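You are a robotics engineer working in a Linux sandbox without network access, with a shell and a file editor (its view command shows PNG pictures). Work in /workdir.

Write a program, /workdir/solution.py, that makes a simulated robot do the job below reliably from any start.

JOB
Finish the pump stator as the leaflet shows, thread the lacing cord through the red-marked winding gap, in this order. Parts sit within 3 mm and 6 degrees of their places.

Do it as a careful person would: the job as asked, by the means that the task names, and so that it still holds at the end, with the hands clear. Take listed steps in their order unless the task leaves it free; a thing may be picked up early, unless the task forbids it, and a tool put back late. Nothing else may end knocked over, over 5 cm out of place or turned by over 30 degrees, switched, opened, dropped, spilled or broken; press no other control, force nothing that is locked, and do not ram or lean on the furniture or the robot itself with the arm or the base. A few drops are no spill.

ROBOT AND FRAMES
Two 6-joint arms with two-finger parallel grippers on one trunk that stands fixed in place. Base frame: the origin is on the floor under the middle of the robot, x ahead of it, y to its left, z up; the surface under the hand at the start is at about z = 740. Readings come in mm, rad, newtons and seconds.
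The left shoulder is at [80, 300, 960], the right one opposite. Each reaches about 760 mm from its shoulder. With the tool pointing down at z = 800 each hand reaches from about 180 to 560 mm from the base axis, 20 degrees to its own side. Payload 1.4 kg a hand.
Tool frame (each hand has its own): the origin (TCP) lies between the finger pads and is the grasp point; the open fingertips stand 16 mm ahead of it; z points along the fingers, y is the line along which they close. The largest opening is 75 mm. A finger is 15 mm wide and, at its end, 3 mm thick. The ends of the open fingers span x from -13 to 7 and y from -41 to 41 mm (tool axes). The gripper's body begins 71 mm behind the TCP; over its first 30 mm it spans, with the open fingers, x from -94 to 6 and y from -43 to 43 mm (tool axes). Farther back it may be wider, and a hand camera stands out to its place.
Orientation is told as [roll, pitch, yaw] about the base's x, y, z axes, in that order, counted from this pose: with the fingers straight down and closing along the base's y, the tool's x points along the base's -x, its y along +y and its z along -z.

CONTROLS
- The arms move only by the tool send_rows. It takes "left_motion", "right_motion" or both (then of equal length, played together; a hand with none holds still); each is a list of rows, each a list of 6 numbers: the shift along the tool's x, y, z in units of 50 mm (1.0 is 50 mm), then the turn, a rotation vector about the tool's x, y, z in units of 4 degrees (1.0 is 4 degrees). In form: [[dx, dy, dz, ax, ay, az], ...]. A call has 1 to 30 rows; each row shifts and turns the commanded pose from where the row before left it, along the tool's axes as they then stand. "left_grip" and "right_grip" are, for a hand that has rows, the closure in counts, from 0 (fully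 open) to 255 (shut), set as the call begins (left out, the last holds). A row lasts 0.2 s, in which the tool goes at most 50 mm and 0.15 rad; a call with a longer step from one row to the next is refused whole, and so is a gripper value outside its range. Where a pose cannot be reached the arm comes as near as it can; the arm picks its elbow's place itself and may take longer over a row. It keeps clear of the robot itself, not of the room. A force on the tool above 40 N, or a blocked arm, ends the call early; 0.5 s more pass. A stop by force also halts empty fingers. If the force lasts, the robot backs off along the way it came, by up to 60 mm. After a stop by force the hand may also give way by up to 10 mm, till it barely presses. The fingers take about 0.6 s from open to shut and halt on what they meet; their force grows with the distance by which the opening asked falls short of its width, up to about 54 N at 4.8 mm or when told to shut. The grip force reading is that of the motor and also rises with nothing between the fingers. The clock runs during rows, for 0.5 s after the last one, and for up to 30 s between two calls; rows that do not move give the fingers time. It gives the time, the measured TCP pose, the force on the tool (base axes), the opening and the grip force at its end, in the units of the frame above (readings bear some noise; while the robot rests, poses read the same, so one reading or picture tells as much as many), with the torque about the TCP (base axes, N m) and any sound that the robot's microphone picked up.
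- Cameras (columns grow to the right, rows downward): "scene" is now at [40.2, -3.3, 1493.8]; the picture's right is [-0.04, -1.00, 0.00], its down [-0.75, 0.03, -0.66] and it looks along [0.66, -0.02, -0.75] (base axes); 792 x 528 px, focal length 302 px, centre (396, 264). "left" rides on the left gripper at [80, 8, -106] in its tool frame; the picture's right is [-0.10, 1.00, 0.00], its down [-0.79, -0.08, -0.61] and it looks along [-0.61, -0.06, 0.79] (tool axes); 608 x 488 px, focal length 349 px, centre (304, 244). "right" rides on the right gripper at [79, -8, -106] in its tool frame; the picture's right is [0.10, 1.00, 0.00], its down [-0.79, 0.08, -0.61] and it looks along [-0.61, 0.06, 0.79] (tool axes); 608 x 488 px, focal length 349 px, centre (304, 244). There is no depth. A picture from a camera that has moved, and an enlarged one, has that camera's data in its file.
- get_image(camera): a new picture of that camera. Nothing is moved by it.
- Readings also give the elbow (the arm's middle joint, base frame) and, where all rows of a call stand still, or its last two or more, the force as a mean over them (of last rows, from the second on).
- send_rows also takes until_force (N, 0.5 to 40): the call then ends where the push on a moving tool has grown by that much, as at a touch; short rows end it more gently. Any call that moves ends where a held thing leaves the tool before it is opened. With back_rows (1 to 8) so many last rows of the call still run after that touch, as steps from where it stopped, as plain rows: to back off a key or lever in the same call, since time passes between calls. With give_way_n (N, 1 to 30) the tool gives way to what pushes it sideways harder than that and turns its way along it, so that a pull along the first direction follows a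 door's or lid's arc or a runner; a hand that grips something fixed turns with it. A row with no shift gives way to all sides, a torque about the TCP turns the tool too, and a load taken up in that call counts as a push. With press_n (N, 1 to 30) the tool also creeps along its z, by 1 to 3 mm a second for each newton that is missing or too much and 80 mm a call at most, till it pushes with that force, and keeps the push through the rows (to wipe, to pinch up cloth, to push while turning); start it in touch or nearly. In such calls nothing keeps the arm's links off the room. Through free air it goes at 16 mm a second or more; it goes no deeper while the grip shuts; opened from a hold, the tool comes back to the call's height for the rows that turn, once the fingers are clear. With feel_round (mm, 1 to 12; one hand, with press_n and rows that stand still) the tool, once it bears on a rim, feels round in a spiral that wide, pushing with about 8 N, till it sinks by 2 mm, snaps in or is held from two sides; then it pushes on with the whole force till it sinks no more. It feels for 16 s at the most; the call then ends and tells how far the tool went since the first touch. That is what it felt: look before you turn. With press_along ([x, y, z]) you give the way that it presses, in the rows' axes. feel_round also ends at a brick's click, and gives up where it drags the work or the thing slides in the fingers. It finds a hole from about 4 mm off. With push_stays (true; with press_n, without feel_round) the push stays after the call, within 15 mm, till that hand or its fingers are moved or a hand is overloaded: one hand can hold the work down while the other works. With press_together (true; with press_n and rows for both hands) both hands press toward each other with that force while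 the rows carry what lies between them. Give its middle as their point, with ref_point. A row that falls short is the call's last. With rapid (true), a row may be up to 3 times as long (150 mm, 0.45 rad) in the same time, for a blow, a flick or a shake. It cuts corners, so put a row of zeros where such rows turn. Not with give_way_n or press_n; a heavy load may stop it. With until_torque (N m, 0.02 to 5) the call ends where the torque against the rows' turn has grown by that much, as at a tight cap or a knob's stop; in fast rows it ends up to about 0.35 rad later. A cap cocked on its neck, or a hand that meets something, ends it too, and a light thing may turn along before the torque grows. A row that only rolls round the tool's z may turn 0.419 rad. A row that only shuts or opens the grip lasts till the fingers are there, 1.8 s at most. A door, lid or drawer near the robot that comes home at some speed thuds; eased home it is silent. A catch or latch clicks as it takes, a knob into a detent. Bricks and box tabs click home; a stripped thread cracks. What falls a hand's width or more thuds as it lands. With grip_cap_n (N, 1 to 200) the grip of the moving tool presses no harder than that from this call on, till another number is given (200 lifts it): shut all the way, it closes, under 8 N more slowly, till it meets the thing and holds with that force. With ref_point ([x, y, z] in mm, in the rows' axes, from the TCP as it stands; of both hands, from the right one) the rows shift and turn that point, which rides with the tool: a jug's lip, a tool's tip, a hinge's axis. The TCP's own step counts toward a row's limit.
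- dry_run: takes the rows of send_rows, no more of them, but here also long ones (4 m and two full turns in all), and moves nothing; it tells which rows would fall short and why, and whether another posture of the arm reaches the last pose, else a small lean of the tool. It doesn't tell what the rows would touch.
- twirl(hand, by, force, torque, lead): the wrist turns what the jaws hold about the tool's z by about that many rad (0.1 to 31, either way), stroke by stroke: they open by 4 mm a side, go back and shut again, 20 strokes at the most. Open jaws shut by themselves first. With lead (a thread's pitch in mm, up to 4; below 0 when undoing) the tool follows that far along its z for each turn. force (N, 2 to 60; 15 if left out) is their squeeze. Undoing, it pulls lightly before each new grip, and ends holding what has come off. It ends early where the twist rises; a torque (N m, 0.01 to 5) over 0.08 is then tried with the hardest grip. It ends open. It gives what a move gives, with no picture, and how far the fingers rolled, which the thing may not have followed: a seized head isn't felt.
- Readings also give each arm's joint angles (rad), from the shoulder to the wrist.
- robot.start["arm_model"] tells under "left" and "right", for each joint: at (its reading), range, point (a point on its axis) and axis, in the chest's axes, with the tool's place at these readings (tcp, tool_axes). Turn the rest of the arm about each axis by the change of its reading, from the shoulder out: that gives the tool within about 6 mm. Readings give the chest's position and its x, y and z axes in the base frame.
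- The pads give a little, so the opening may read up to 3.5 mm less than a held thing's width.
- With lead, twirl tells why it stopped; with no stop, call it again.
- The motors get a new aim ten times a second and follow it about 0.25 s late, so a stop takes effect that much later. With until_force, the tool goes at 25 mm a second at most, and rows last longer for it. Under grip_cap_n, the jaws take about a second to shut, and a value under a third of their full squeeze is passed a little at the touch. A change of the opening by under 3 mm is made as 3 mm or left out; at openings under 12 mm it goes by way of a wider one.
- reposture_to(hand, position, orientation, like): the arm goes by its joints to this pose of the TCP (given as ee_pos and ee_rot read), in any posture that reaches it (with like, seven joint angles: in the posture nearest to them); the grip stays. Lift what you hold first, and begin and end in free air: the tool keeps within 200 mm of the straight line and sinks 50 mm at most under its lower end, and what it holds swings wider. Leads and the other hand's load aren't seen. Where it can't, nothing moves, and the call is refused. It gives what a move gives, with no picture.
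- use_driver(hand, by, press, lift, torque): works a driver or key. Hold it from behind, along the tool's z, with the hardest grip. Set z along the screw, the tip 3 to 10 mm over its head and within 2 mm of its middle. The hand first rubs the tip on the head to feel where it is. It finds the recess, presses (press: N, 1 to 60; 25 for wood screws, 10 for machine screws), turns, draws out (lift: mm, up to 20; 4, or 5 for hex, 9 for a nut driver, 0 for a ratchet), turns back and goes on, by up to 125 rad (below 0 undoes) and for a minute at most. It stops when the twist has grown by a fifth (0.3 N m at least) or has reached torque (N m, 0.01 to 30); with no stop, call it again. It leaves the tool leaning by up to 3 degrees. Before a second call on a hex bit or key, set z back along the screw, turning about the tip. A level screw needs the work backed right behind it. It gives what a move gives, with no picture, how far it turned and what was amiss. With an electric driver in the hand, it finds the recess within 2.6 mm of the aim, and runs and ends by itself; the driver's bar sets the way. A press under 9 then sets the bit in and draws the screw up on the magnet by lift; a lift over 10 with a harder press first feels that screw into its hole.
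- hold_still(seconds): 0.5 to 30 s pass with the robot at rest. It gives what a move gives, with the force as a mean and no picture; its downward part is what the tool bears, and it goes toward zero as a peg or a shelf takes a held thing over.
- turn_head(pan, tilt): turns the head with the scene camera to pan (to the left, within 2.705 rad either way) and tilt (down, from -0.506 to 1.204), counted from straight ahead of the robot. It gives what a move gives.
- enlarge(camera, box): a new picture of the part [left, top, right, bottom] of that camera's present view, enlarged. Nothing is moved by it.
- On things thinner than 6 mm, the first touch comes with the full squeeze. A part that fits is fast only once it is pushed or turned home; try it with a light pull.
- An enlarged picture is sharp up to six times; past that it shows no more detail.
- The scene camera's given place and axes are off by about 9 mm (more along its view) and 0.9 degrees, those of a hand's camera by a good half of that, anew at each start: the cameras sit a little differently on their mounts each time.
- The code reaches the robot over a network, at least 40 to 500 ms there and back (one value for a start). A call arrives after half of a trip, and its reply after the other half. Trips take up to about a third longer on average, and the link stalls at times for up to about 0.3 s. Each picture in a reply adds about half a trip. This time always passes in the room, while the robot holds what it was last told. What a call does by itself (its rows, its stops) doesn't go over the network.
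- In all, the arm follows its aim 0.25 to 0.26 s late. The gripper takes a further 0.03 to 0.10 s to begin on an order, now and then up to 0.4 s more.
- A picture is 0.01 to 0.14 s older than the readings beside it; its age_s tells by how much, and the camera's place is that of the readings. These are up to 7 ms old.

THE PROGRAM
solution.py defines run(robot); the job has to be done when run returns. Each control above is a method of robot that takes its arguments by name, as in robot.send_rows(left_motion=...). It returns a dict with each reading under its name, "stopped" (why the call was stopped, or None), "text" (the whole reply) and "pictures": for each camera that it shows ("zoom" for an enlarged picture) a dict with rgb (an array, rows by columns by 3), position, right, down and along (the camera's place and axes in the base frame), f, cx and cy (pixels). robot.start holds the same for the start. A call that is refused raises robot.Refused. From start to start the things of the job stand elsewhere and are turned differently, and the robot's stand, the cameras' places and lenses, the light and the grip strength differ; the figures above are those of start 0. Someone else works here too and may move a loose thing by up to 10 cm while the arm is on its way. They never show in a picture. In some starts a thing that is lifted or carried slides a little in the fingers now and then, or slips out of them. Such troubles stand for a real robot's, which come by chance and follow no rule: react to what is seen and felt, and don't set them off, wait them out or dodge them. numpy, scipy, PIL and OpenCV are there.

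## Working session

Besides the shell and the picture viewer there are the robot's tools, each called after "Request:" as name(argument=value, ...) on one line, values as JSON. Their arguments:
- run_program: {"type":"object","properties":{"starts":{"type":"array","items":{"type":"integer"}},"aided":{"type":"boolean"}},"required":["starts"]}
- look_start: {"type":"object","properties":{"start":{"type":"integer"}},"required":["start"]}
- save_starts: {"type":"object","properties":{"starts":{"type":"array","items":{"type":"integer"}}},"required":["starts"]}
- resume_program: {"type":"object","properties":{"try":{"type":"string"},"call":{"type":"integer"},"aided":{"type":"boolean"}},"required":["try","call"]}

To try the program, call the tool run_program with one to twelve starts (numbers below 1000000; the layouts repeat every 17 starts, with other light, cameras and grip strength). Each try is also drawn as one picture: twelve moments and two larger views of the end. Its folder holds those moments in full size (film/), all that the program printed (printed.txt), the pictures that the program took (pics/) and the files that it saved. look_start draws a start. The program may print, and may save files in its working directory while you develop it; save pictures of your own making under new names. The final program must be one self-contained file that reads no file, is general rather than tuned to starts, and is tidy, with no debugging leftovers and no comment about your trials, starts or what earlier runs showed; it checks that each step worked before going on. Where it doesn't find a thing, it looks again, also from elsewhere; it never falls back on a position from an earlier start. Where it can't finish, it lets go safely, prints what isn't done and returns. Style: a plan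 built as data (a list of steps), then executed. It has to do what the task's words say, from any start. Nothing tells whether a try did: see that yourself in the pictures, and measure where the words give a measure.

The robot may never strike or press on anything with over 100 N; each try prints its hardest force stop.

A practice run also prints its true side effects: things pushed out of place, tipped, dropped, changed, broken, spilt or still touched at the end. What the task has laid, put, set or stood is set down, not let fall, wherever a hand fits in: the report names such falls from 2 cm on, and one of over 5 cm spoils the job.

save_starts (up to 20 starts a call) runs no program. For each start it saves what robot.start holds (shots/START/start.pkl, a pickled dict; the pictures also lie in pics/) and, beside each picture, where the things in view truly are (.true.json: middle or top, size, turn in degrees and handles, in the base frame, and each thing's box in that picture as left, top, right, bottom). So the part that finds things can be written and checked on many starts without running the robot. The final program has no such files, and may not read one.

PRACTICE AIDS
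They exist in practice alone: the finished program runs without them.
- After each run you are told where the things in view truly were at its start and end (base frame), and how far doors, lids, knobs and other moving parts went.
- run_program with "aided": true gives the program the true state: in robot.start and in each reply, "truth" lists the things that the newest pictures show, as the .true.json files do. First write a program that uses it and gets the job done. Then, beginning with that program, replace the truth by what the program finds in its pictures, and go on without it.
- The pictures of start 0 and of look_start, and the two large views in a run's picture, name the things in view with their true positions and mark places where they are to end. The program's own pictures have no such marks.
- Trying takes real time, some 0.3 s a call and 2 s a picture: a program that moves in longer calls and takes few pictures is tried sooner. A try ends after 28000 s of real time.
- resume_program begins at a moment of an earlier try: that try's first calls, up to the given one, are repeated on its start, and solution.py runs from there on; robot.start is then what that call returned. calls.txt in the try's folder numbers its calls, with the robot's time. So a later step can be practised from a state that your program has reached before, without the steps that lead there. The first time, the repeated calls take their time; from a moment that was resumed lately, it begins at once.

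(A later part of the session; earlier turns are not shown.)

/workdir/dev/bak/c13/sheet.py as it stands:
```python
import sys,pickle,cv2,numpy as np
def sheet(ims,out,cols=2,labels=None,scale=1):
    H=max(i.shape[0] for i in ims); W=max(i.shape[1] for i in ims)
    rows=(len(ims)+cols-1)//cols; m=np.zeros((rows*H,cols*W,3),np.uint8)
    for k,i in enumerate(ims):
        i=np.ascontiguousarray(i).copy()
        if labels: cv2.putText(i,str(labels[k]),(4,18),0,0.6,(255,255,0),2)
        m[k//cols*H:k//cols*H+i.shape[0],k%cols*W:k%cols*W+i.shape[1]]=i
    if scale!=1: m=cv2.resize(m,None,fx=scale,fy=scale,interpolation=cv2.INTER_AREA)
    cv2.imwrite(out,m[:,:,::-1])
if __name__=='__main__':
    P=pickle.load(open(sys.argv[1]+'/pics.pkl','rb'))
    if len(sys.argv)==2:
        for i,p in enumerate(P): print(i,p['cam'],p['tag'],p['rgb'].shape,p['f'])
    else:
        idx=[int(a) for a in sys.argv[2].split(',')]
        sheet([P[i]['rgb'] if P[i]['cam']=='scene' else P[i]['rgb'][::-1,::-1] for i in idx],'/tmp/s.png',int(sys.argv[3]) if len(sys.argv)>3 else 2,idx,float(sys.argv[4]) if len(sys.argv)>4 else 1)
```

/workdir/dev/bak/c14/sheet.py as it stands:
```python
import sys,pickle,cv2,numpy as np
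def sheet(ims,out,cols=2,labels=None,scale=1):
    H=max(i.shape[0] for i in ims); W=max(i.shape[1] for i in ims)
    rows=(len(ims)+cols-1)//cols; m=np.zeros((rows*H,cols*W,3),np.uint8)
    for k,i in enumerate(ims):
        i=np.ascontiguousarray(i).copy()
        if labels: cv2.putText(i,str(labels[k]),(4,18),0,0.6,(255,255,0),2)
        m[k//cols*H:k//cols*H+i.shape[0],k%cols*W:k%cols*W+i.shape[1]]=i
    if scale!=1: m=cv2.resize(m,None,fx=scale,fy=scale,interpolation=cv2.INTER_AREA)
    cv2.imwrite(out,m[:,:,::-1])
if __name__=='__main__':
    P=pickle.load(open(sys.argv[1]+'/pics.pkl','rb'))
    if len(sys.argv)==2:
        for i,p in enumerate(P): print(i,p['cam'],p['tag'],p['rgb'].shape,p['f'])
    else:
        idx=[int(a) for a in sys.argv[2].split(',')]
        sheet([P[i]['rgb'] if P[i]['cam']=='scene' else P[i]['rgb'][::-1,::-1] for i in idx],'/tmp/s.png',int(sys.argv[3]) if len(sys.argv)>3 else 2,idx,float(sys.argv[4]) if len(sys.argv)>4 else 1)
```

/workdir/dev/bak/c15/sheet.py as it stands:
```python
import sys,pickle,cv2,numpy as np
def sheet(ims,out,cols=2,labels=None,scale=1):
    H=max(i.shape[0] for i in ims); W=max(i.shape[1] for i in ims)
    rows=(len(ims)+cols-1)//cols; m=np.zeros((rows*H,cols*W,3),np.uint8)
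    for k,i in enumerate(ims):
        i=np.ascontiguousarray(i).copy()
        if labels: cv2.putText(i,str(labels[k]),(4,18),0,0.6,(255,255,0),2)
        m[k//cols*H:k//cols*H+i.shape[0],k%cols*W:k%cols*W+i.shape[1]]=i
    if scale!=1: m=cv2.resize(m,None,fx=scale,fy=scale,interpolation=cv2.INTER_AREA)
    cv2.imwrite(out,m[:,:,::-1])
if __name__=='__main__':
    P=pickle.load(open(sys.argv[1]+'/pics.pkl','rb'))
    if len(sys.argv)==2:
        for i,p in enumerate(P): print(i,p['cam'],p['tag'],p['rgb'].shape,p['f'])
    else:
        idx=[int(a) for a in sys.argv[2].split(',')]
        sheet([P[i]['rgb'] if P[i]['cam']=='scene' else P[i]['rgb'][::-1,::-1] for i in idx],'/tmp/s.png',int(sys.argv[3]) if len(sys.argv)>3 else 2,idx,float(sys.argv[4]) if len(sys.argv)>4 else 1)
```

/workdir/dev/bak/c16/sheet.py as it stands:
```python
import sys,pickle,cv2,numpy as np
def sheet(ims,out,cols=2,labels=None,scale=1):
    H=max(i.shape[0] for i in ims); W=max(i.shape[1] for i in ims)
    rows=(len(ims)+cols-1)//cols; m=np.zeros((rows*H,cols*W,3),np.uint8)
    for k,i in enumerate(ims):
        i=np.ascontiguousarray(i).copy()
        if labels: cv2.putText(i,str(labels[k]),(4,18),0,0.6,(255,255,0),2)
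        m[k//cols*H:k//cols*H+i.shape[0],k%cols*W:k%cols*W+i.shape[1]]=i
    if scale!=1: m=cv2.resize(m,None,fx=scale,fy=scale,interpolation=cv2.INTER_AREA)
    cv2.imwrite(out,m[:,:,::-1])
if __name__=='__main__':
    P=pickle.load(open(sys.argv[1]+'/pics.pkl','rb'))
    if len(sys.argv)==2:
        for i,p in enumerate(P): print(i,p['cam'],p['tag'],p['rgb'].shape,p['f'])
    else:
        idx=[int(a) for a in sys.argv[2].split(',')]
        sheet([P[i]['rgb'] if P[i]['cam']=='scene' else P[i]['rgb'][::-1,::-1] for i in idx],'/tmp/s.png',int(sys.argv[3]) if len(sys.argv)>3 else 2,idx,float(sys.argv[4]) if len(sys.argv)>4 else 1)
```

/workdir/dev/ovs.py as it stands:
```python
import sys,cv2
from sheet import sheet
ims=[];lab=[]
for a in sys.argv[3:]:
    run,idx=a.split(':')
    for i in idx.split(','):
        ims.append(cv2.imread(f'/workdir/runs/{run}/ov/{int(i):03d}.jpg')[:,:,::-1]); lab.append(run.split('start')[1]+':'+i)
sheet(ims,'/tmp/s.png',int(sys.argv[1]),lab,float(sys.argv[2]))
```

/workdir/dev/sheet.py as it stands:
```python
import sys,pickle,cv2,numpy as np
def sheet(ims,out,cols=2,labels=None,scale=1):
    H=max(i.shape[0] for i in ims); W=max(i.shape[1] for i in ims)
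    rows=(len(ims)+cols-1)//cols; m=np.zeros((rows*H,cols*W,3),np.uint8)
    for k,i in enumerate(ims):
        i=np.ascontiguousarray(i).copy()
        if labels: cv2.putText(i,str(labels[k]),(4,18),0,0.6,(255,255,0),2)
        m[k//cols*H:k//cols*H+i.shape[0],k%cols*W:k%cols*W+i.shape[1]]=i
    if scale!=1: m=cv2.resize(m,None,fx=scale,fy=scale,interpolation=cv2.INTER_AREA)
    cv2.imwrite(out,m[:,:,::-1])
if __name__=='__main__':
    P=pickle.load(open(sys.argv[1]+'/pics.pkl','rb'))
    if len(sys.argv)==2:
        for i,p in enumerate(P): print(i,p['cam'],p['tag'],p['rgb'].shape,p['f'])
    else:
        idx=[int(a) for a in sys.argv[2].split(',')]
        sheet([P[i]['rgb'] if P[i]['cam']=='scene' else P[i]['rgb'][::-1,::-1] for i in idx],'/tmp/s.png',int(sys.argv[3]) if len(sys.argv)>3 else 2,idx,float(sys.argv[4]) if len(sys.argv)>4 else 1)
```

View /tmp/s.png

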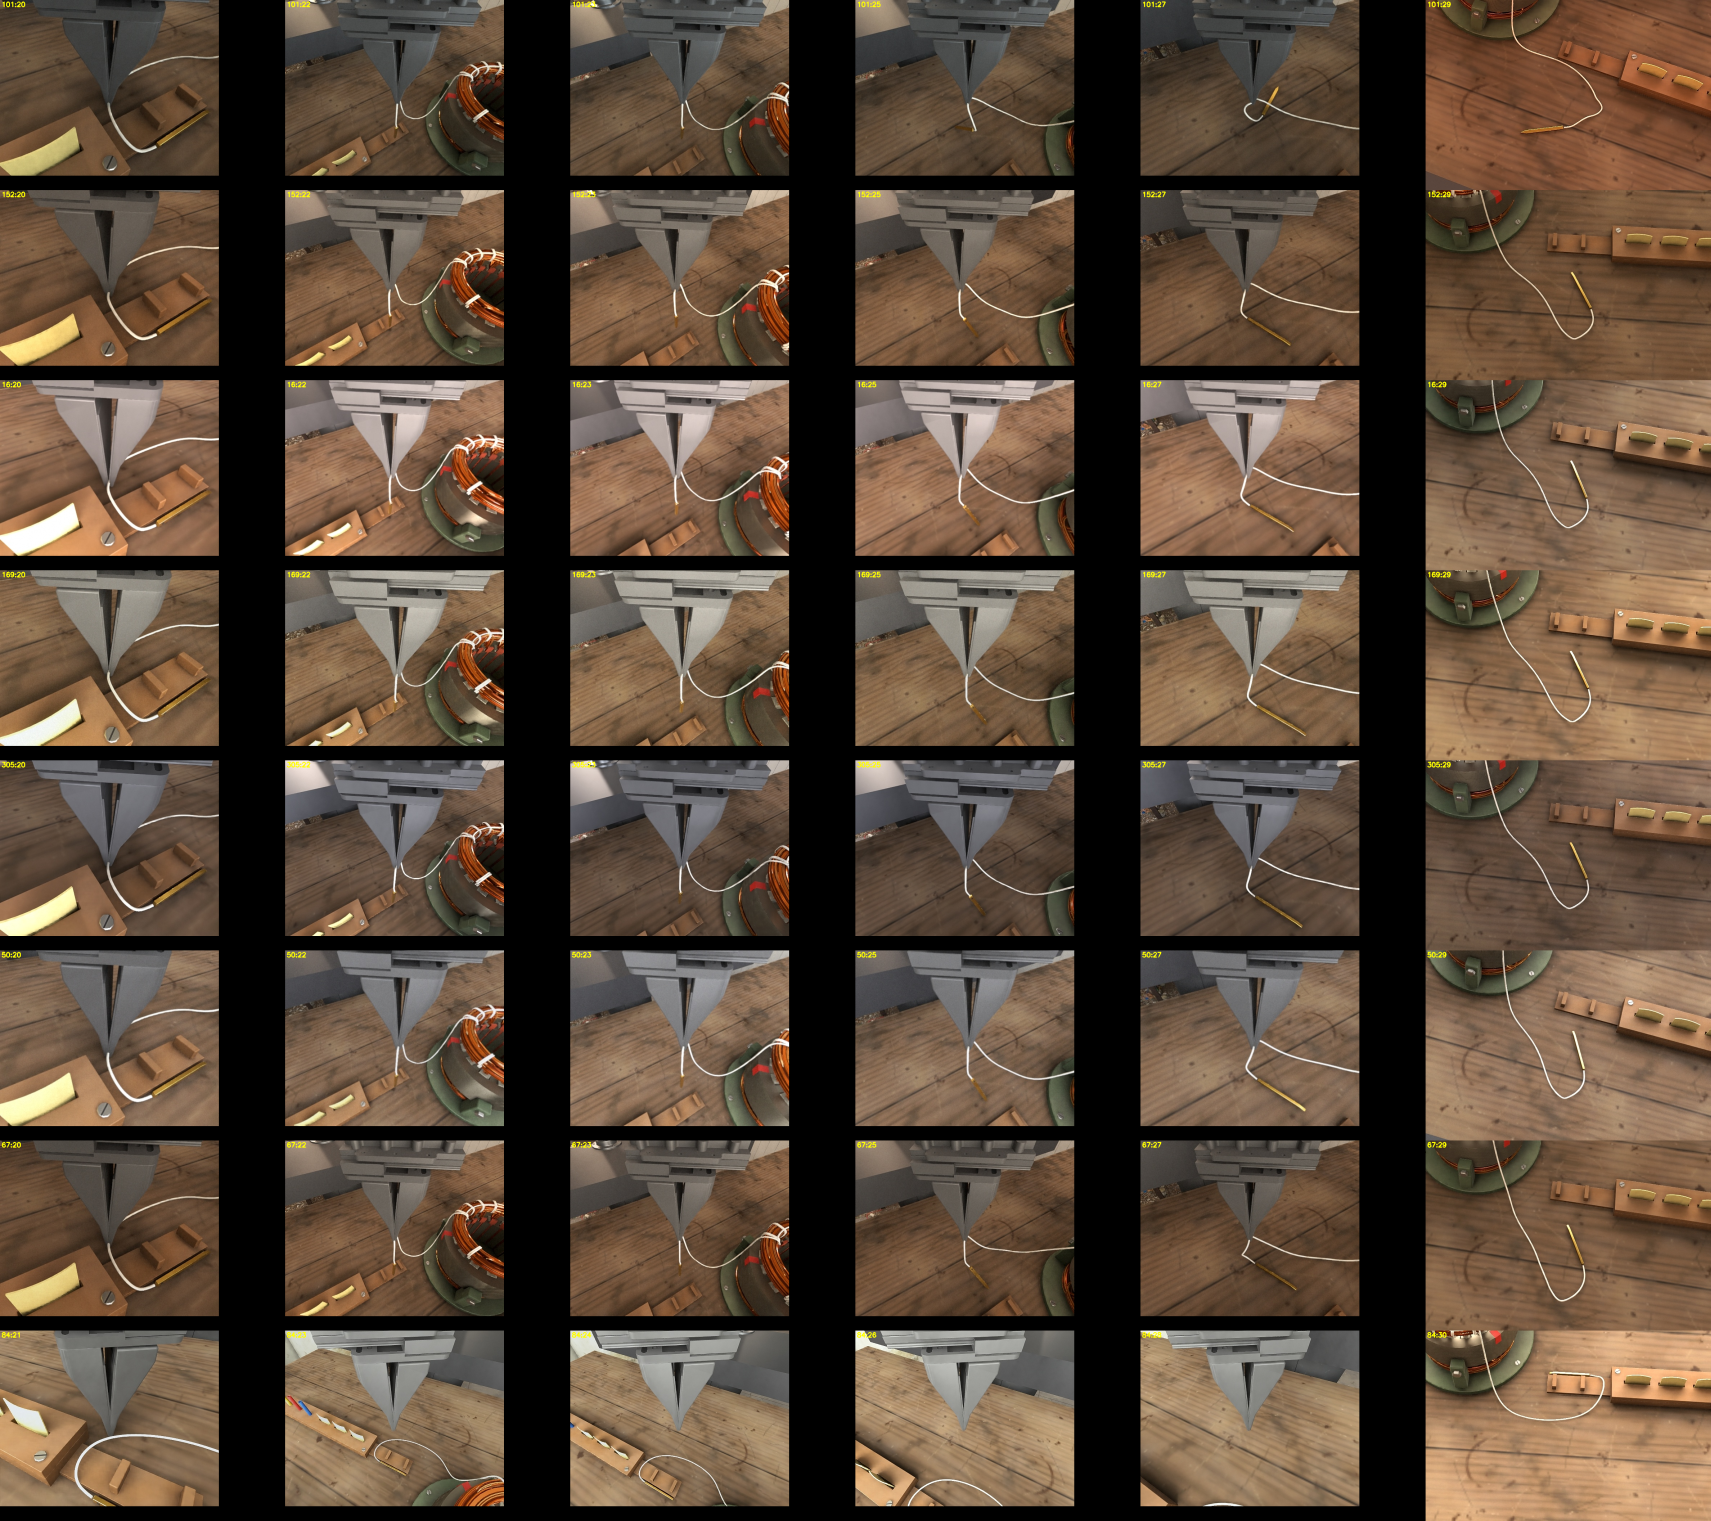

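```bash
cd /workdir; grep -v -E "  lead|  settle|route" runs/059_start84/log.txt | sed -n '/===== 17/,$p' | cut -c1-180 | head -24; grep -v -E "  lead|  settle|route" runs/058_start101/log.txt | sed -n '/pinched/,$p' | grep -v towed | cut -c1-420 | head -60; cd dev; ./py ovs.py 3 0.8 059_start84:18,19,20
```

```text
  110 c32 t99 ===== 17 finding the bodkin cpu 24 MB 151 
  110 c32 t99 CHECKPOINT 32 step 17 
  112 c33 t99 lying lacing bodkin [((0.2), (0.47), ([ -57., -150.,  -89.]), ([ 0., -1., -0.])), ((0.14), (0.46), ([ -85., -166.,  -89.]), ([ 0.01, -1.  , -0.  ])), ((0.14), (0.39),
  112 c33 t99 vantage right 1.00 1 [ -38.4  -169.21  293.87] 
  120 c35 t108 lying lacing bodkin [((0.33), (0.58), ([ -60., -153.,  -89.]), ([ 0.02, -1.  ,  0.  ])), ((0.25), (0.38), ([ -60., -153.,  -89.]), ([ 0.03, -1.  , -0.  ])), ((0.17),
  122 c35 t108 vantage right 0.84 41 [-22.68  -0.02 179.6 ] 
  127 c37 t113 rests 0.90 152 [-1.54 -1.44  1.36 -0.06 -0.02  0.44] [ov14]
  165 c37 t113 study [(0, (0.82), (0.93), ([ -54.2, -149.7,  -93.1]), ([-0.04, -1.  ,  0.02])), (0, (0.51), (0.51), ([ -55.4, -149.6,  -91.6]), ([-1.  ,  0.  , -0.01])), (0, (0.82)
  167 c37 t113 vantage right 0.79 41 [-167.21   16.49  140.6 ] 
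  177 c39 t128 rests 0.85 174 [ 1.04 -2.8   0.56 -0.06 -0.12  0.31] [ov16]
  183 c39 t128 study [((1.11), (0.75), (0.92), ([ -54.1, -149.9,  -94.9]), ([ 0.04,  1.  , -0.01])), ((1.11), (0.76), (0.91), ([ -54.2, -149.9,  -94.8]), ([-0.04, -1.  , -0.01])), 
  183 c39 t128 TRUTH lacing bodkin [ -52. -151.  -93.] t90 y-90 
  183 c39 t128 vantage left 1.00 1 [-34.42  29.42 225.84] 
  194 c42 t145 rests 0.91 151 [-2.21 -4.82  2.75  0.03 -0.02 -0.23] [ov18]
  194 c42 t145 cord [ov19]
  196 c42 t145 tow 12 33 left [-0.12 -0.07 -0.99] [ 0.53 -0.84  0.  ] [-104.54 -197.79  -93.5 ] 
  211 c54 t170 astride [ov20]
  214 c56 t175 pinched 0.00 [ov21]
  217 c58 t178 towed 0.00 [ov22]
  221 c61 t186 towed 0.00 [ov23]
  224 c63 t190 towed 0.00 [ov24]
  226 c65 t194 towed 0.00 [ov25]
  228 c67 t198 towed 0.00 [ov26]
  231 c69 t201 towed 0.00 [ov27]
  330 c57 t191 pinched 0.00 [ov20]
  383 c75 t231 lying lacing bodkin [((0.3), (0.56), ([-189., -178.,  -89.]), ([-0.93, -0.36, -0.  ])), ((0.25), (0.54), ([-189., -178.,  -89.]), ([-0.93, -0.36,  0.  ])), ((0.19), (0.39), ([-189., -178.,  -89.]), ([-0.92, -0.4 ,  0.  ])), ((0.18), (0.41), ([-193., -180.,  -89.]), ([-0.95, -0.32, -0.  ]))] [ov28]
  384 c75 t231 vantage right 1.00 1 [ 27.27 -74.79 205.72] 
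  388 c77 t237 rests 0.91 20 [-2.18  0.86 -0.06 -0.01  0.    0.14] [ov29]
  399 c77 t237 study [(0, (0.33), (0.37), ([-190.7, -178.8,  -88.5]), ([1.  , 0.01, 0.01])), (0, (0.25), (0.23), ([-188.2, -178.4,  -90. ]), ([ 0.01, -1.  ,  0.  ])), (0, (0.36), (0.37), ([-189.9, -178.5,  -88.4]), ([-1.  , -0.  ,  0.02])), (0, (0.25), (0.25), ([-188.2, -178.3,  -90.1]), ([-0.02,  1.  ,  0.01])), (0, (0.38), (0.42), ([-193.6, -180.7,  -87.1]), ([ 1.  , -0.  ,  0.01])), (0, (0.24), (0.21), ([-189.8, -
  399 c77 t237 vantage right 1.00 1 [ -8.34 -81.89 287.68] 
  404 c79 t245 lying lacing bodkin [((0.14), (0.46), ([-192., -178.,  -89.]), ([-0.93, -0.36, -0.  ])), ((0.1), (0.38), ([-191., -179.,  -89.]), ([-0.93, -0.37, -0.  ])), ((0.09), (0.27), ([-200., -183.,  -89.]), ([-0.96, -0.26, -0.  ])), ((0.08), (0.24), ([-196., -181.,  -89.]), ([-0.97, -0.25, -0.  ]))] [ov31]
  411 c81 t251 lying lacing bodkin [((0.33), (0.56), ([-188., -178.,  -89.]), ([-0.93, -0.37, -0.  ])), ((0.23), (0.52), ([-193., -180.,  -89.]), ([-0.93, -0.36,  0.  ])), ((0.21), (0.46), ([-193., -179.,  -89.]), ([-0.94, -0.33,  0.  ])), ((0.19), (0.41), ([-191., -178.,  -89.]), ([-0.93, -0.37, -0.  ]))] [ov32]
  414 c82 t251 lying lacing bodkin [((0.25), (0.51), ([-193., -180.,  -89.]), ([-0.93, -0.36, -0.  ])), ((0.24), (0.5), ([-191., -179.,  -89.]), ([-0.93, -0.36,  0.  ])), ((0.18), (0.42), ([-195., -180.,  -89.]), ([-0.93, -0.37,  0.  ])), ((0.18), (0.41), ([-195., -180.,  -89.]), ([-0.94, -0.33,  0.  ]))] [ov33]
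  418 c83 t251 lying lacing bodkin [((0.12), (0.41), ([ -86., -161.,  -89.]), ([-0.01, -1.  , -0.  ])), ((0.11), (0.43), ([ -84., -149.,  -89.]), ([ 0.01, -1.  ,  0.  ])), ((0.1), (0.45), ([-66., -54., -89.]), ([-0.9 , -0.44,  0.  ])), ((0.09), (0.37), ([-63., -50., -89.]), ([-0.94, -0.34, -0.  ]))] [ov34]
  421 c84 t251 lying lacing bodkin [] [ov35]
  425 c85 t251 lying lacing bodkin [((0.14), (0.48), ([ -86., -167.,  -89.]), ([-0.01, -1.  , -0.  ])), ((0.13), (0.43), ([ -86., -157.,  -89.]), ([-0., -1., -0.])), ((0.11), (0.43), ([ -84., -149.,  -89.]), ([ 0.01, -1.  ,  0.  ])), ((0.09), (0.35), ([ -83., -145.,  -89.]), ([-0., -1., -0.]))] [ov36]
  429 c86 t251 lying lacing bodkin [((0.51), (0.75), ([164., 112., -89.]), ([-0.94, -0.35,  0.  ])), ((0.28), (0.52), ([143., 105., -89.]), ([-0.94, -0.35, -0.  ])), ((0.22), (0.43), ([163., 113., -89.]), ([-0.95, -0.31,  0.  ])), ((0.19), (0.41), ([128., 121., -89.]), ([-0.97, -0.23, -0.  ]))] [ov37]
  434 c86 t251 vantage left 1.00 1 [-97.59 -13.85 217.88] 
  439 c88 t265 rests 0.00 0 [0. 0. 0. 0. 0. 0.] [ov38]
  441 c88 t265 study [(0, 0.0, 0.0, ([164. , 112.2, -88.9]), ([ 0., -1.,  0.])), (0, 0.0, 0.0, ([164. , 112.2, -88.9]), ([-1., -0.,  0.])), (0, 0.0, 0.0, ([164. , 112.2, -88.9]), ([-0.,  1.,  0.])), (0, 0.0, 0.0, ([164. , 112.2, -88.9]), ([1., 0., 0.])), (0, 0.0, 0.0, ([164. , 112.2, -88.9]), ([ 0.,  1., -0.])), (0, 0.0, 0.0, ([164. , 112.2, -88.9]), ([ 1., -0., -0.])), (0, 0.0, 0.0, ([164. , 112.2, -88.9]), ([-0., -
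  441 c88 t265 vantage left 1.00 1 [-56.67  77.54 219.47] 
  444 c90 t269 rests 0.00 0 [0. 0. 0. 0. 0. 0.] [ov40]
  445 c90 t269 study [(0, 0.0, 0.0, ([143.3, 104.6, -89. ]), ([ 0., -1., -0.])), (0, 0.0, 0.0, ([143.3, 104.6, -89. ]), ([-1., -0., -0.])), (0, 0.0, 0.0, ([143.3, 104.6, -89. ]), ([-0.,  1., -0.])), (0, 0.0, 0.0, ([143.3, 104.6, -89. ]), ([ 1.,  0., -0.])), (0, 0.0, 0.0, ([143.3, 104.6, -89. ]), ([0., 1., 0.])), (0, 0.0, 0.0, ([143.3, 104.6, -89. ]), ([ 1., -0.,  0.])), (0, 0.0, 0.0, ([143.3, 104.6, -89. ]), ([-0., -
  445 c90 t269 vantage right 1.00 1 [ -85.67 -164.1   276.93] 
  449 c92 t274 lying lacing bodkin [((0.17), (0.44), ([ -99., -234.,  -89.]), ([ 0.01, -1.  , -0.  ])), ((0.17), (0.44), ([ -99., -234.,  -89.]), ([ 0.01, -1.  ,  0.  ])), ((0.14), (0.39), ([ -99., -290.,  -89.]), ([ 0.01, -1.  ,  0.  ])), ((0.14), (0.41), ([ -99., -244.,  -89.]), ([ 0., -1.,  0.]))] [ov42]
  450 c92 t274 vantage right 1.00 1 [  11.28 -105.65  285.59] 
  453 c94 t277 lying lacing bodkin [((0.31), (0.52), ([-202., -181.,  -89.]), ([-0.93, -0.36,  0.  ])), ((0.27), (0.52), ([-202., -181.,  -89.]), ([-0.93, -0.36,  0.  ])), ((0.26), (0.49), ([-202., -181.,  -89.]), ([-0.93, -0.36, -0.  ])), ((0.24), (0.43), ([-202., -181.,  -89.]), ([-0.92, -0.4 , -0.  ]))] [ov43]
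  453 c94 t277 vantage left 1.00 1 [ 86.57 131.07 239.26] 
  456 c96 t281 lying lacing bodkin [((0.09), (0.35), ([  1., 129., -89.]), ([-0.44, -0.9 ,  0.  ]))] [ov44]
  456 c96 t281 vantage left 1.00 1 [137.74  70.03 258.78] 
  460 c98 t285 lying lacing bodkin [] [ov45]
  460 c98 t285 vantage right 1.00 1 [-143.68  -83.39  252.94] 
  463 c100 t288 lying lacing bodkin [] [ov46]
  463 c100 t288 vantage left 0.00 41 [-145.6    44.61  298.28] 
  467 c102 t293 lying lacing bodkin [((0.31), (0.48), ([149.,  71., -89.]), ([-0.99, -0.12,  0.  ])), ((0.27), (0.56), ([151.,  71., -89.]), ([-1.  , -0.08, -0.  ])), ((0.27), (0.49), ([150.,  71., -89.]), ([-1.  , -0.08, -0.  ])), ((0.21), (0.55), ([151.,  72., -89.]), ([-0.99, -0.16,  0.  ]))] [ov47]
  469 c102 t293 vantage left 1.00 1 [-75.21  88.54 250.83] 
  474 c104 t300 rests 0.00 0 [0. 0. 0. 0. 0. 0.] [ov48]
  475 c104 t300 study [(0, 0.0, 0.0, ([148.6,  71.4, -88.9]), ([1., 0., 0.])), (0, 0.0, 0.0, ([148.6,  71.4, -88.9]), ([ 0., -1.,  0.])), (0, 0.0, 0.0, ([148.6,  71.4, -88.9]), ([-1., -0.,  0.])), (0, 0.0, 0.0, ([148.6,  71.4, -88.9]), ([-0.,  1.,  0.])), (0, 0.0, 0.0, ([148.6,  71.4, -88.9]), ([ 1., -0., -0.])), (0, 0.0, 0.0, ([148.6,  71.4, -88.9]), ([-0., -1., -0.])), (0, 0.0, 0.0, ([148.6,  71.4, -88.9]), ([-1., 
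  482 c107 t311 lying lacing bodkin [((0.15), (0.33), ([ -51., -476.,  -89.]), ([ 0.78, -0.62, -0.  ])), ((0.14), (0.36), ([ -52., -475.,  -89.]), ([ 0.78, -0.62, -0.  ])), ((0.12), (0.32), ([ -51., -476.,  -89.]), ([ 0.78, -0.62, -0.  ])), ((0.11), (0.23), ([ -43., -484.,  -89.]), ([ 0.79, -0.61, -0.  ]))] [ov50]
  484 c108 t311 lying lacing bodkin [] [ov51]
  486 c109 t311 lying lacing bodkin [((0.06), (0.25), ([ -37., -404.,  -89.]), ([ 0.85, -0.52,  0.  ])), ((0.06), (0.26), ([ -42., -413.,  -89.]), ([ 0.84, -0.54,  0.  ])), ((0.05), (0.25), ([ -48., -368.,  -89.]), ([-0.02, -1.  ,  0.  ])), ((0.04), (0.21), ([ -37., -403.,  -89.]), ([ 0.85, -0.52, -0.  ]))] [ov52]
  488 c110 t311 lying lacing bodkin [((0.07), (0.34), ([-46., 124., -89.]), ([-1., -0.,  0.])), ((0.07), (0.3), ([-65., 319., -89.]), ([ 0., -1., -0.])), ((0.06), (0.31), ([-64., 154., -89.]), ([ 0., -1., -0.])), ((0.06), (0.29), ([-65., 320., -89.]), ([ 0., -1.,  0.]))] [ov53]
  489 c111 t311 lying lacing bodkin [] [ov54]
  492 c112 t311 lying lacing bodkin [((0.57), (0.7), ([129., 117., -89.]), ([-0.93, -0.37, -0.  ])), ((0.54), (0.74), ([162., 112., -89.]), ([-0.94, -0.35,  0.  ])), ((0.45), (0.74), ([162., 112., -89.]), ([-0.94, -0.35, -0.  ])), ((0.43), (0.75), ([164., 112., -89.]), ([-0.94, -0.35,  0.  ]))] [ov55]
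  494 c113 t311 lying lacing bodkin [((0.13), (0.3), ([-118.,  436.,  -89.]), ([ 0.52, -0.86,  0.  ])), ((0.12), (0.29), ([-115.,  434.,  -89.]), ([ 0.59, -0.81,  0.  ])), ((0.12), (0.29), ([-115.,  434.,  -89.]), ([ 0.59, -0.81,  0.  ])), ((0.12), (0.26), ([-109.,  431.,  -89.]), ([ 0.74, -0.67, -0.  ]))] [ov56]
  496 c114 t311 lying lacing bodkin [((0.19), (0.46), ([-90., 430., -89.]), ([ 0.98, -0.19,  0.  ])), ((0.17), (0.48), ([-85., 430., -89.]), ([ 1.  , -0.09,  0.  ])), ((0.16), (0.48), ([-85., 430., -89.]), ([ 0.99, -0.1 ,  0.  ])), ((0.15), (0.35), ([-100.,  429.,  -89.]), ([ 0.88, -0.48,  0.  ]))] [ov57]
  498 c115 t311 lying lacing bodkin [((0.12), (0.31), ([-124.,  439.,  -89.]), ([ 0.34, -0.94,  0.  ])), ((0.11), (0.23), ([-94., 430., -89.]), ([ 0.97, -0.26, -0.  ])), ((0.11), (0.24), ([-79., 437., -89.]), ([-0.46, -0.89,  0.  ])), ((0.1), (0.23), ([-81., 437., -89.]), ([-0.56, -0.83,  0.  ]))] [ov58]
  499 c115 t311 vantage right 0.00 41 [-148.07 -112.67  305.5 ] 
  502 c117 t325 lying lacing bodkin [((0.12), (0.29), ([ -58., -454.,  -89.]), ([-0.94, -0.33,  0.  ])), ((0.1), (0.24), ([ -42., -452.,  -89.]), ([-0.96, -0.28, -0.  ])), ((0.09), (0.21), ([ -59., -457.,  -89.]), ([-0.94, -0.33,  0.  ])), ((0.08), (0.27), ([ -41., -453.,  -89.]), ([-0.97, -0.26, -0.  ]))] [ov59]
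  502 c117 t325 vantage right 1.00 1 [-25.39 -76.77 305.44] 
  506 c119 t328 lying lacing bodkin [((0.08), (0.34), ([ -96., -429.,  -89.]), ([ 0., -1.,  0.])), ((0.08), (0.3), ([-102., -356.,  -89.]), ([ 0.01, -1.  ,  0.  ])), ((0.07), (0.3), ([ -94., -415.,  -89.]), ([ 0.05, -1.  ,  0.  ])), ((0.07), (0.29), ([ -94., -372.,  -89.]), ([ 0.05, -1.  ,  0.  ]))] [ov60]
  506 c119 t328 vantage right 1.00 1 [-176.58    8.4   294.41] 
  509 c121 t333 lying lacing bodkin [] [ov61]
  509 c121 t333 vantage left 1.00 1 [-145.     48.98  317.54] 
  512 c123 t336 lying lacing bodkin [((0.06), (0.31), ([-70., 314., -89.]), ([-0.01, -1.  , -0.  ])), ((0.05), (0.27), ([-71., 313., -89.]), ([-0.01, -1.  , -0.  ]))] [ov62]
  512 c123 t336 vantage left 1.00 1 [-14.91  26.91 301.42] 
  514 c125 t339 lying lacing bodkin [] [ov63]
  514 c125 t339 vantage left 1.00 1 [-145.54  -51.88  240.43] 
  518 c127 t343 lying lacing bodkin [] [ov64]
  518 c127 t343 vantage left 1.00 1 [ -16.02 -167.54  255.5 ] 
  521 c129 t346 lying lacing bodkin [((0.11), (0.25), ([-109.,  435.,  -89.]), ([-0.99, -0.12, -0.  ])), ((0.1), (0.21), ([-112.,  436.,  -89.]), ([-1.  , -0.04, -0.  ])), ((0.1), (0.24), ([-111.,  436.,  -89.]), ([-1.  , -0.02, -0.  ])), ((0.1), (0.23), ([-109.,  434.,  -89.]), ([-0.99, -0.14, -0.  ]))] [ov65]
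  521 c129 t346 vantage left 1.00 1 [  73.05 -124.62  271.53] 
  524 c131 t350 lying lacing bodkin [((0.1), (0.26), ([-114.,  432.,  -89.]), ([ 0.67, -0.75, -0.  ])), ((0.09), (0.24), ([-112.,  432.,  -89.]), ([ 0.74, -0.68, -0.  ])), ((0.09), (0.26), ([-115.,  433.,  -89.]), ([ 0.67, -0.74, -0.  ])), ((0.09), (0.25), ([-90., 433., -89.]), ([ 0.99, -0.11, -0.  ]))] [ov66]
  524 c131 t350 vantage left 1.00 1 [-156.22 -121.12  283.73] 
```

View /tmp/s.png

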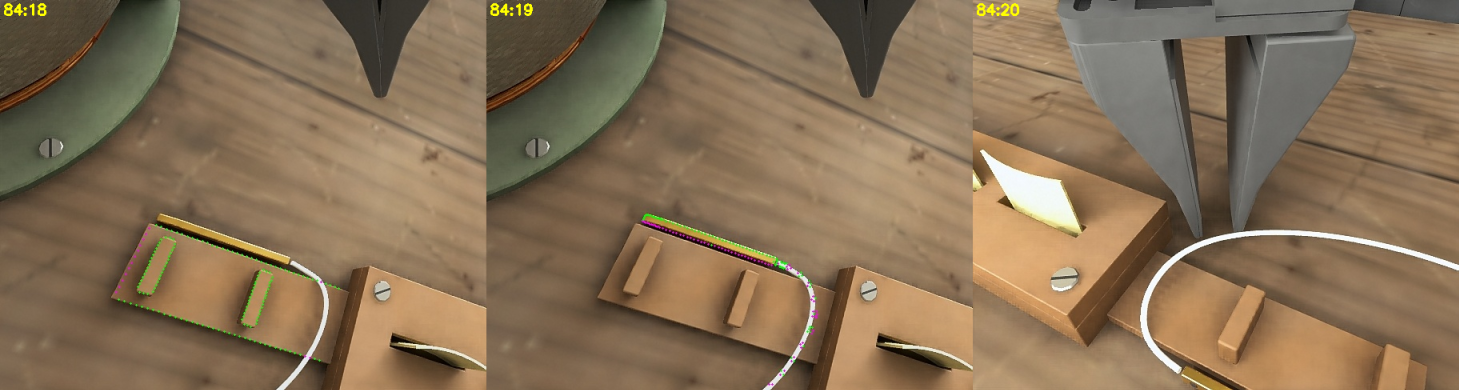

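```bash
cd /workdir; grep -E "study|TRUTH|TROUBLE| chain " runs/058_start101/log.txt | grep -v "(0, 0.0, 0.0" | cut -c1-330 | sed -n '4,22p'; grep -E "study" runs/058_start101/log.txt | grep -v "(0, 0.0, 0.0" | grep -o "\[ov[0-9]*\]" | tr '\n' ' '; cat dev/vision.py
```

```text
  399 c77 t237 study [(0, (0.33), (0.37), ([-190.7, -178.8,  -88.5]), ([1.  , 0.01, 0.01])), (0, (0.25), (0.23), ([-188.2, -178.4,  -90. ]), ([ 0.01, -1.  ,  0.  ])), (0, (0.36), (0.37), ([-189.9, -178.5,  -88.4]), ([-1.  , -0.  ,  0.02])), (0, (0.25), (0.25), ([-188.2, -178.3,  -90.1]), ([-0.02,  1.  ,  0.01])), (0, (0.38), (0.
  529 c134 t354 TROUBLE the lacing bodkin is not where it should be Traceback (most recent call last):
    chain = self.plan_for(seat)
  544 c139 t368 study [(0, (0.41), (0.42), ([-192.1, -178.3,  -87. ]), ([ 1.  , -0.  ,  0.01])), (0, (0.34), (0.32), ([-191.6, -177.9,  -87.1]), ([ 0.01, -1.  ,  0.01])), (0, (0.46), (0.47), ([-192.1, -178.3,  -87. ]), ([-1.  ,  0.  ,  0.01])), (0, (0.22), (0.22), ([-191.6, -179.1,  -87.9]), ([-0.  ,  1.  ,  0.01])), (0, (0.42),
  661 c194 t479 TROUBLE the lacing bodkin is not where it should be Traceback (most recent call last):
    chain = self.plan_for(seat)
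  678 c199 t494 study [(0, (0.29), (0.27), ([-189.2, -177.5,  -87.7]), ([1.  , 0.  , 0.01])), (0, (0.23), (0.25), ([-188.2, -177.6,  -88.9]), ([ 0.01, -1.  ,  0.02])), (0, (0.33), (0.32), ([-189.2, -177.5,  -87.7]), ([-1.  , -0.  ,  0.01])), (0, (0.23), (0.26), ([-188.1, -177.5,  -88.9]), ([-0.01,  1.  ,  0.02])), (0, (0.26), (0
  783 c254 t605 TROUBLE the lacing bodkin is not where it should be Traceback (most recent call last):
    chain = self.plan_for(seat)
  798 c259 t621 study [(0, (0.41), (0.52), ([-190.9, -178.5,  -87.4]), ([ 1.  , -0.  ,  0.01])), (0, (0.23), (0.26), ([-188.6, -177.9,  -89.3]), ([ 0.01, -1.  ,  0.03])), (0, (0.46), (0.58), ([-190.8, -178.5,  -87.4]), ([-1.  ,  0.  ,  0.01])), (0, (0.23), (0.24), ([-191.8, -179.4,  -86.8]), ([-0.01,  1.  , -0.04])), (0, (0.45),
  804 c261 t631 study [((0.73), (0.66), (0.72), ([-192.3, -175.8,  -96.5]), ([-1.  , -0.  , -0.01]))] [ov151]
  804 c261 t631 TRUTH lacing bodkin [-194. -180.  -94.] t180 y21 
  815 c261 t631 chain 40.64 [('left', 172), ('right', 40)] 12.00 
  860 c274 t676 chain 32.34 [('left', 204), ('right', 40)] 12.00 
  907 c292 t724 chain 3.62 [('right', 204)] 12.00 
 1003 c329 t781 TRUTH lbo a-135.0 r56.6 z1 t0 y45 
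 1026 c333 t799 TRUTH lbo a-135.0 r56.6 z1 t0 y45 
 1079 c364 t868 TRUTH lbo a-135.9 r46.0 z1 t0 y45 
 1104 c380 t895 TRUTH lbo a-137.0 r41.0 z4 t4 y45 
[ov14] [ov16] [ov30] [ov71] [ov110] [ov149] [ov151] from geom import *

# ---------------------------------------------------------------- fitting outlines to pictures

# A cue weighs a pixel's four shades so that the inside of an edge scores high.
DARK, DIM = (-0.6, -0.25, -0.15, 0), (-1.6, -0.2, -0.2, 0)
RED, BLUE, YELLOW = (1.3, -1.3, 0, 0), (-0.8, 0, 0.8, 0), (0, 1.0, -1.0, 0)
COPPER, WHITE, STRAW, EITHER = (0.8, 0, -0.8, 0), (-0.6, 0, 0.8, 0), (0, 0, 0, 1.0), (0, 0, 0, 0)


def shades(rgb):
    """The logarithms of red, green and blue, and the likeness to pale yellow paper, which the sun may bleach to white."""
    levels = np.log(rgb + 12)
    warm, yellow = levels[..., 0] - levels[..., 1], levels[..., 1] - levels[..., 2]
    straw = np.maximum(yellow - np.abs(warm - 0.05) - 1.5 * np.maximum(warm - 0.3, 0) - 0.05, 0)
    glare = np.clip((rgb[..., :2].min(-1) - 215) / 30, 0, 1)
    return np.concatenate([levels, (1.5 * straw + 0.25 * glare)[..., None]], -1)


class View:
    """A picture with its camera's pose (x right, y down, z along)."""

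    def __init__(self, picture, T=None):
        self.rgb = np.asarray(picture["rgb"])
        self.plain = self.rgb.astype(np.float32)
        self.shades = shades(self.plain)
        self.f, self.centre = picture["f"], np.array([picture["cx"], picture["cy"]]) - 0.5
        axes = np.column_stack([picture[k] for k in ("right", "down", "along")])
        self.told = pose(Rotation.from_matrix(axes).as_matrix(), picture["position"])
        self.T = self.told if T is None else T
        self.size = np.array(self.rgb.shape[1::-1])
        self.screens, self.blurred = [], {}

    def project(self, points):
        local = apply(inv(self.T), points)
        depth = np.maximum(local[..., 2], 1.0)
        return self.centre + self.f * local[..., :2] / depth[..., None], depth

    def ray(self, pixel):
        xy = (np.asarray(pixel, float) - self.centre) / self.f
        return unit(np.concatenate([xy, np.ones_like(xy[..., :1])], -1) @ self.T[:3, :3].T)

    def at_height(self, pixel, z):
        ray, eye = self.ray(pixel), self.T[:3, 3]
        return eye + ray * ((z - eye[2]) / ray[..., 2])[..., None]

    def frames(self, points, border=4):
        pixels, depth = self.project(points)
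        return ((pixels > border) & (pixels < self.size - 1 - border)).all(-1) & (depth > 20)

    def shows(self, points):
        shown = self.frames(points)
        for screen in self.screens:
            shown[shown] = ~hidden(points[shown], self.T[:3, 3], screen)
        return shown


def hidden(points, eye, solid):
    """Which of the points have something solid on the way to the eye."""
    span = np.linalg.norm(eye - points, axis=1)
    steps = np.r_[np.arange(2, 20, 1.5), np.arange(20, 150, 3.0), np.arange(150, 420, 9.0)]
    steps = steps[steps < span.max(initial=0) - 20]
    if not len(steps):
        return np.zeros(len(points), bool)
    spots = points[:, None] + unit(eye - points)[:, None] * steps[:, None]
    return (solid(spots.reshape(-1, 3)).reshape(spots.shape[:2]) & (steps < span[:, None] - 20)).any(1)


def sample(image, pixels):
    flat = pixels.reshape(-1, pixels.shape[-2], 2).astype(np.float32)
    values = cv2.remap(image, flat, None, cv2.INTER_LINEAR, borderMode=cv2.BORDER_REPLICATE)
    return values.reshape(pixels.shape[:-1] + image.shape[2:])


def edge(a, b, outward, cue, step=1.5):
    """Rows of point, direction, outward direction and cue along a straight edge."""
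    a, b = np.asarray(a, float), np.asarray(b, float)
    count = max(1, int(np.linalg.norm(b - a) / step))
    points = a + (b - a) * ((np.arange(count) + 0.5) / count)[:, None]
    return np.hstack([points, np.tile(np.r_[unit(b - a), outward, cue], (count, 1))])


def arc(radius, z, outward, cue, step, span=(0, 360), centre=(0, 0)):
    """The same along a level arc; outward is given as (radial, upward)."""
    count = max(1, int(np.radians(span[1] - span[0]) * radius / step))
    angles = np.radians(span[0] + (span[1] - span[0]) * (np.arange(count) + 0.5) / count)
    radial = np.c_[np.cos(angles), np.sin(angles), np.zeros(count)]
    return np.hstack([radial * radius + np.r_[centre, z], np.cross(Z, radial),
                      radial * outward[0] + Z * outward[1], np.tile(cue, (count, 1))])


def moved(T, edges):
    R = T[:3, :3]
    return np.hstack([apply(T, edges[:, :3]), edges[:, 3:6] @ R.T, edges[:, 6:9] @ R.T, edges[:, 9:]])


def flanks(eye, centre, radius, low, high, cue, step=1.5):
    """The two contour lines of an upright cylinder."""
    toward = np.r_[eye[:2] - centre[:2], 0]
    lean = radius / np.linalg.norm(toward)
    rows = []
    for side in (-1, 1):
        normal = unit(toward) * lean + side * np.cross(Z, unit(toward)) * np.sqrt(max(1 - lean ** 2, 0))
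        foot = np.r_[centre[:2], 0] + normal * radius
        rows.append(edge(foot + Z * low, foot + Z * high, normal, cue, step))
    return np.vstack(rows)


def contour(corners, eye, cue, steps=(1.2, 0.6)):
    """The contour of the convex body with these corners; steps are for long and for short edges."""
    middle = corners.mean(0)
    sight = unit(middle - eye)
    across = unit(np.cross(sight, (0.31, 0.52, 0.8)))
    rays = corners - eye
    flat = np.c_[rays @ across, rays @ np.cross(sight, across)] / (rays @ sight)[:, None]
    ring = corners[cv2.convexHull((flat * 1000).astype(np.float32), returnPoints=False)[:, 0]]
    rows = []
    for a, b in zip(ring, np.roll(ring, -1, 0)):
        outward = unit(np.cross(a - eye, b - eye))
        rows.append(edge(a, b, outward * np.sign(outward @ (a - middle)), cue, steps[int(np.linalg.norm(b - a) < 12)]))
    return np.vstack(rows)


def outline(pieces, eye, cue):
    """The outline of several convex bodies together."""
    contours = [contour(corners, eye, cue) for corners in pieces]
    rows = np.vstack(contours)
    beside = rows[:, :3] + 0.15 * rows[:, 6:9] - eye
    return rows[~np.any([(beside @ each[:, 6:9].T < 0).all(1) for each in contours], 0)]


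def image_edges(view, edges):
    """Pixels of edge points and their outward unit normals in the picture."""
    pixels, depth = view.project(edges[:, :3])
    along = unit(view.project(edges[:, :3] + 0.1 * edges[:, 3:6])[0] - pixels)
    normals = np.c_[along[:, 1], -along[:, 0]]
    outward = view.project(edges[:, :3] + 0.1 * edges[:, 6:9])[0] - pixels
    return pixels, normals * np.where((normals * outward).sum(1) < 0, -1, 1)[:, None], depth


def contrast(difference, cues):
    """How well a step in colour (inside less outside) suits each edge's cue."""
    signed = np.einsum("n...c,nc->n...", difference, cues)
    unsigned = np.abs(difference[..., :3]).mean(-1)
    free = ~cues.any(1).reshape((-1,) + (1,) * (signed.ndim - 1))
    return np.maximum(np.where(free, unsigned, signed), 0)


def saturated(strength):
    return strength / (strength + 0.25)


def falls(profile):
    """The drop from inside to outside at each place along profiles across edges."""
    return (2 * (profile[:, 2:-4] + profile[:, 1:-5] - profile[:, 4:-2] - profile[:, 5:-1])
            + profile[:, :-6] - profile[:, 6:]) / 5


def seek_edges(view, edges, reach):
    """For each edge point, the offset (pixels) to the likeliest step within reach, and its strength."""
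    pixels, normals, _ = image_edges(view, edges)
    pitch = max(0.5, reach / 12)
    half = int(np.ceil(reach / pitch)) + 18
    offsets = np.arange(-half, half + 1) * pitch
    along = np.c_[normals[:, 1], -normals[:, 0]]
    lines = pixels[:, None] + normals[:, None] * offsets[:, None]
    profile = sum(sample(view.plain, lines + along[:, None] * k) for k in (-2, -1, 0, 1, 2)) / 5
    steps = contrast(falls(shades(profile)), edges[:, 9:])
    # The soft border of a shadow goes on falling to both sides; a true edge does not.
    steps = saturated(np.maximum(steps[:, 10:-10] - np.minimum(steps[:, :-20], steps[:, 20:]), 0))
    profile, offsets = profile[:, 10:-10], offsets[13:-13]
    here = steps[:, 4:-4]
    merit = here * (here >= steps[:, 3:-5]) * (here > steps[:, 5:-3]) * np.exp(-0.5 * (offsets[4:-4] / (0.6 * reach)) ** 2)
    rows, best = np.arange(len(edges)), merit.argmax(1) + 4
    strength = np.where(merit.max(1) > 0, steps[rows, best], 0)
    # Logarithms draw an edge toward its darker side, so its exact place is read from plain values.
    drops = falls(profile)
    drops = np.einsum("nkc,nc->nk", drops, unit(drops[rows, best]))
    for _ in range(3):
        best = best - 1 + np.argmax([drops[rows, best + k] for k in (-1, 0, 1)], 0)
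    a, b, c = (drops[rows, best + k] for k in (-1, 0, 1))
    fine = 0.5 * (a - c) / np.minimum(a - 2 * b + c, -1e-6)
    return offsets[best] + np.clip(fine, -0.5, 0.5) * pitch, strength


def seen_edges(shape, T, view):
    """The edges of a shape at pose T that the view shows, in the shape's frame."""
    eye = apply(inv(T), view.T[:3, 3])
    edges = shape.edges(eye)
    endwise = np.abs((unit(eye - edges[:, :3]) * edges[:, 3:6]).sum(1))
    edges = edges[endwise < (0.95 if 2 * (endwise < 0.95).sum() > len(edges) else 0.998)]
    return edges[view.shows(apply(T, edges[:, :3]))]


# A fitted pose, the share of its edges that were found, their number, the pose's covariance, a finer measure
# than the share by which to compare fits, and the same for the few edges that fix a slim shape lengthwise.
Fit = collections.namedtuple("Fit", "T share count covariance merit ends", defaults=(0.0, 0, None, 0.0, 0.0))


def refine(shape, views, T, doubt, reaches=(10, 6, 4, 2.5, 2), prior=None):
    """Pull the shape's edges onto the pictures' edges; doubt tells how far it may stray from prior."""
    prior = T if prior is None else prior
    stiffness = np.diag(1 / doubt ** 2) if doubt.ndim == 1 else np.linalg.inv(doubt)
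    result = Fit(T)
    for reach in reaches:
        matches = []
        for view in views:
            local = seen_edges(shape, T, view)
            if len(local) >= 4:
                edges = moved(T, local)
                pixels, normals, _ = image_edges(view, edges)
                offsets, strength = seek_edges(view, edges, reach)
                matches.append((view, local[:, :3], normals, (pixels * normals).sum(1) + offsets, strength))
        if not matches:
            return result
        strength = np.concatenate([match[4] for match in matches])
        for scale in (reach, reach / 2, reach / 3, max(reach / 5, 0.5)):
            rows, misses = [], []
            for view, local, normals, found, _ in matches:
                points = apply(T, local)
                pixels, depth = view.project(points)
                lean = -(normals * (pixels - view.centre)).sum(1) / view.f
                push = (np.c_[normals, lean] @ view.T[:3, :3].T) * (view.f / depth)[:, None]
                rows.append(np.hstack([push, np.cross(points - T[:3, 3], push)]))
                misses.append(found - (pixels * normals).sum(1))
            rows, misses = np.vstack(rows), np.concatenate(misses)
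            weights = np.where(strength > 0.15, strength, 0) / (1 + (misses / scale) ** 2) ** 2
            weights = weights / max(1.5, reach / 2) ** 2
            normal = rows.T @ (rows * weights[:, None]) + stiffness
            T = nudged(T, np.linalg.solve(normal, rows.T @ (misses * weights) + stiffness @ twist_to(T, prior)))
        good = (strength > 0.2) & (np.abs(misses) < 1.2)
        merits = np.minimum(strength / 0.4, 1) / (1 + misses ** 2)
        normals = np.vstack([match[2] for match in matches])
        endwise = (normals @ np.linalg.eigh(normals.T @ normals)[1][:, 0]) ** 2
        result = Fit(T, good.mean(), int(good.sum()), np.linalg.inv(normal),
                     merits.sum() / (len(merits) + 4), merits @ endwise / (endwise.sum() + 2))
    return result


def slide(shape, view, T, reach, blur=1.5):
    """Shift the shape across the picture, by up to reach pixels, to where its edges suit best."""
    edges = seen_edges(shape, T, view)
    if len(edges) < 8:
        return 0.0, T
    edges = moved(T, edges[::len(edges) // 250 + 1])
    pixels, normals, depth = image_edges(view, edges)
    if blur not in view.blurred:
        view.blurred[blur] = cv2.GaussianBlur(view.shades, (0, 0), blur * 0.7)
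    smooth = view.blurred[blur]
    steps = np.arange(-reach, reach + 1, blur * 1.3)
    shifts = np.stack(np.meshgrid(steps, steps), -1).reshape(-1, 2)
    spots, across = pixels[:, None] + shifts, normals[:, None] * blur * 1.2
    suits = saturated(contrast(sample(smooth, spots - across) - sample(smooth, spots + across), edges[:, 9:]))
    score = suits.mean(0) * (1 - 0.15 * (shifts ** 2).sum(1) / reach ** 2)
    best = score.argmax()
    middle = pixels.mean(0)
    way = (view.ray(middle + shifts[best]) - view.ray(middle)) * depth.mean()
    return score[best], shift(way) @ T


def best_fit(shape, views, guesses, stray, prior, doubt, keep=3):
    """Slide the guesses over the first view by up to stray mm, and refine the best of them."""
    view = views[0]
    reach = float(np.clip(stray * view.f / np.linalg.norm(prior[:3, 3] - view.T[:3, 3]), 6, 150))
    blur = max(1.5, reach / 26)
    slid = sorted((slide(shape, view, guess, reach, blur) for guess in guesses), key=lambda s: -s[0])
    reaches = (5 * blur, 3.5 * blur, 2.5 * blur, 4, 2.5, 2)
    fits = [refine(shape, views, guess, doubt, reaches, prior) for _, guess in slid[:keep]]
    return max(fits, key=lambda fit: fit.merit, default=Fit(prior))


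def locate(shape, views, T, doubt, tries=1, keep=3):
    """Find the shape near pose T, from so many guesses."""
    covariance = np.diag(doubt ** 2) if doubt.ndim == 1 else doubt
    sight = unit(T[:3, 3] - views[0].T[:3, 3])
    chance = np.random.default_rng(len(views) + tries)
    guesses = [T]
    for depth in np.linspace(-2, 2, tries - 1) * np.sqrt(sight @ covariance[:3, :3] @ sight):
        guesses.append(nudged(T, np.r_[sight * depth, chance.multivariate_normal(np.zeros(6), covariance)[3:]]))
    return best_fit(shape, views, guesses, 2.5 * np.sqrt(np.diag(covariance)[:3].max()), T, doubt, keep)


def slopes_of(view, cue):
    """How steeply the cue falls in each of 16 directions, at half the picture's size and with a margin."""
    smooth = cv2.GaussianBlur(view.shades @ np.float32(cue), (0, 0), 1.5)
    dx, dy = (cv2.Sobel(smooth, cv2.CV_32F, k, 1 - k)[::2, ::2] / 2 for k in (1, 0))
    return [np.pad(saturated(np.maximum(-dx * float(np.cos(a)) - dy * float(np.sin(a)), 0)), 150) for a in np.arange(16) * np.pi / 8]


def scan(view, slopes, edges, middle, count):
    """The scores and level shifts with which these edges suit the picture best, in an upright strip of it round their middle."""
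    edges = edges[::len(edges) // 90 + 1]
    pixels, normals, _ = image_edges(view, edges)
    centre = view.project(middle)[0]
    left, right = (np.clip(centre[0] + np.array([-0.12, 0.12]) * view.size[0], 0, view.size[0]) / 2).astype(int)
    score = np.zeros((view.size[1] // 2, right - left), np.float32)
    ways = np.round(np.arctan2(normals[:, 1], normals[:, 0]) * 8 / np.pi).astype(int) % 16
    for (column, row), way in zip(np.clip((pixels - centre) / 2 + 150, 0, 300).round().astype(int), ways):
        score += slopes[way][row:row + len(score), column + left:column + right]
    rows, columns = np.nonzero(score == cv2.dilate(score, np.ones((15, 15), np.uint8)))
    return [(score[rows[k], columns[k]] / len(ways), view.at_height((2 * (left + columns[k]), 2 * rows[k]), middle[2]) - middle)
            for k in np.argsort(-score[rows, columns])[:count]]
```

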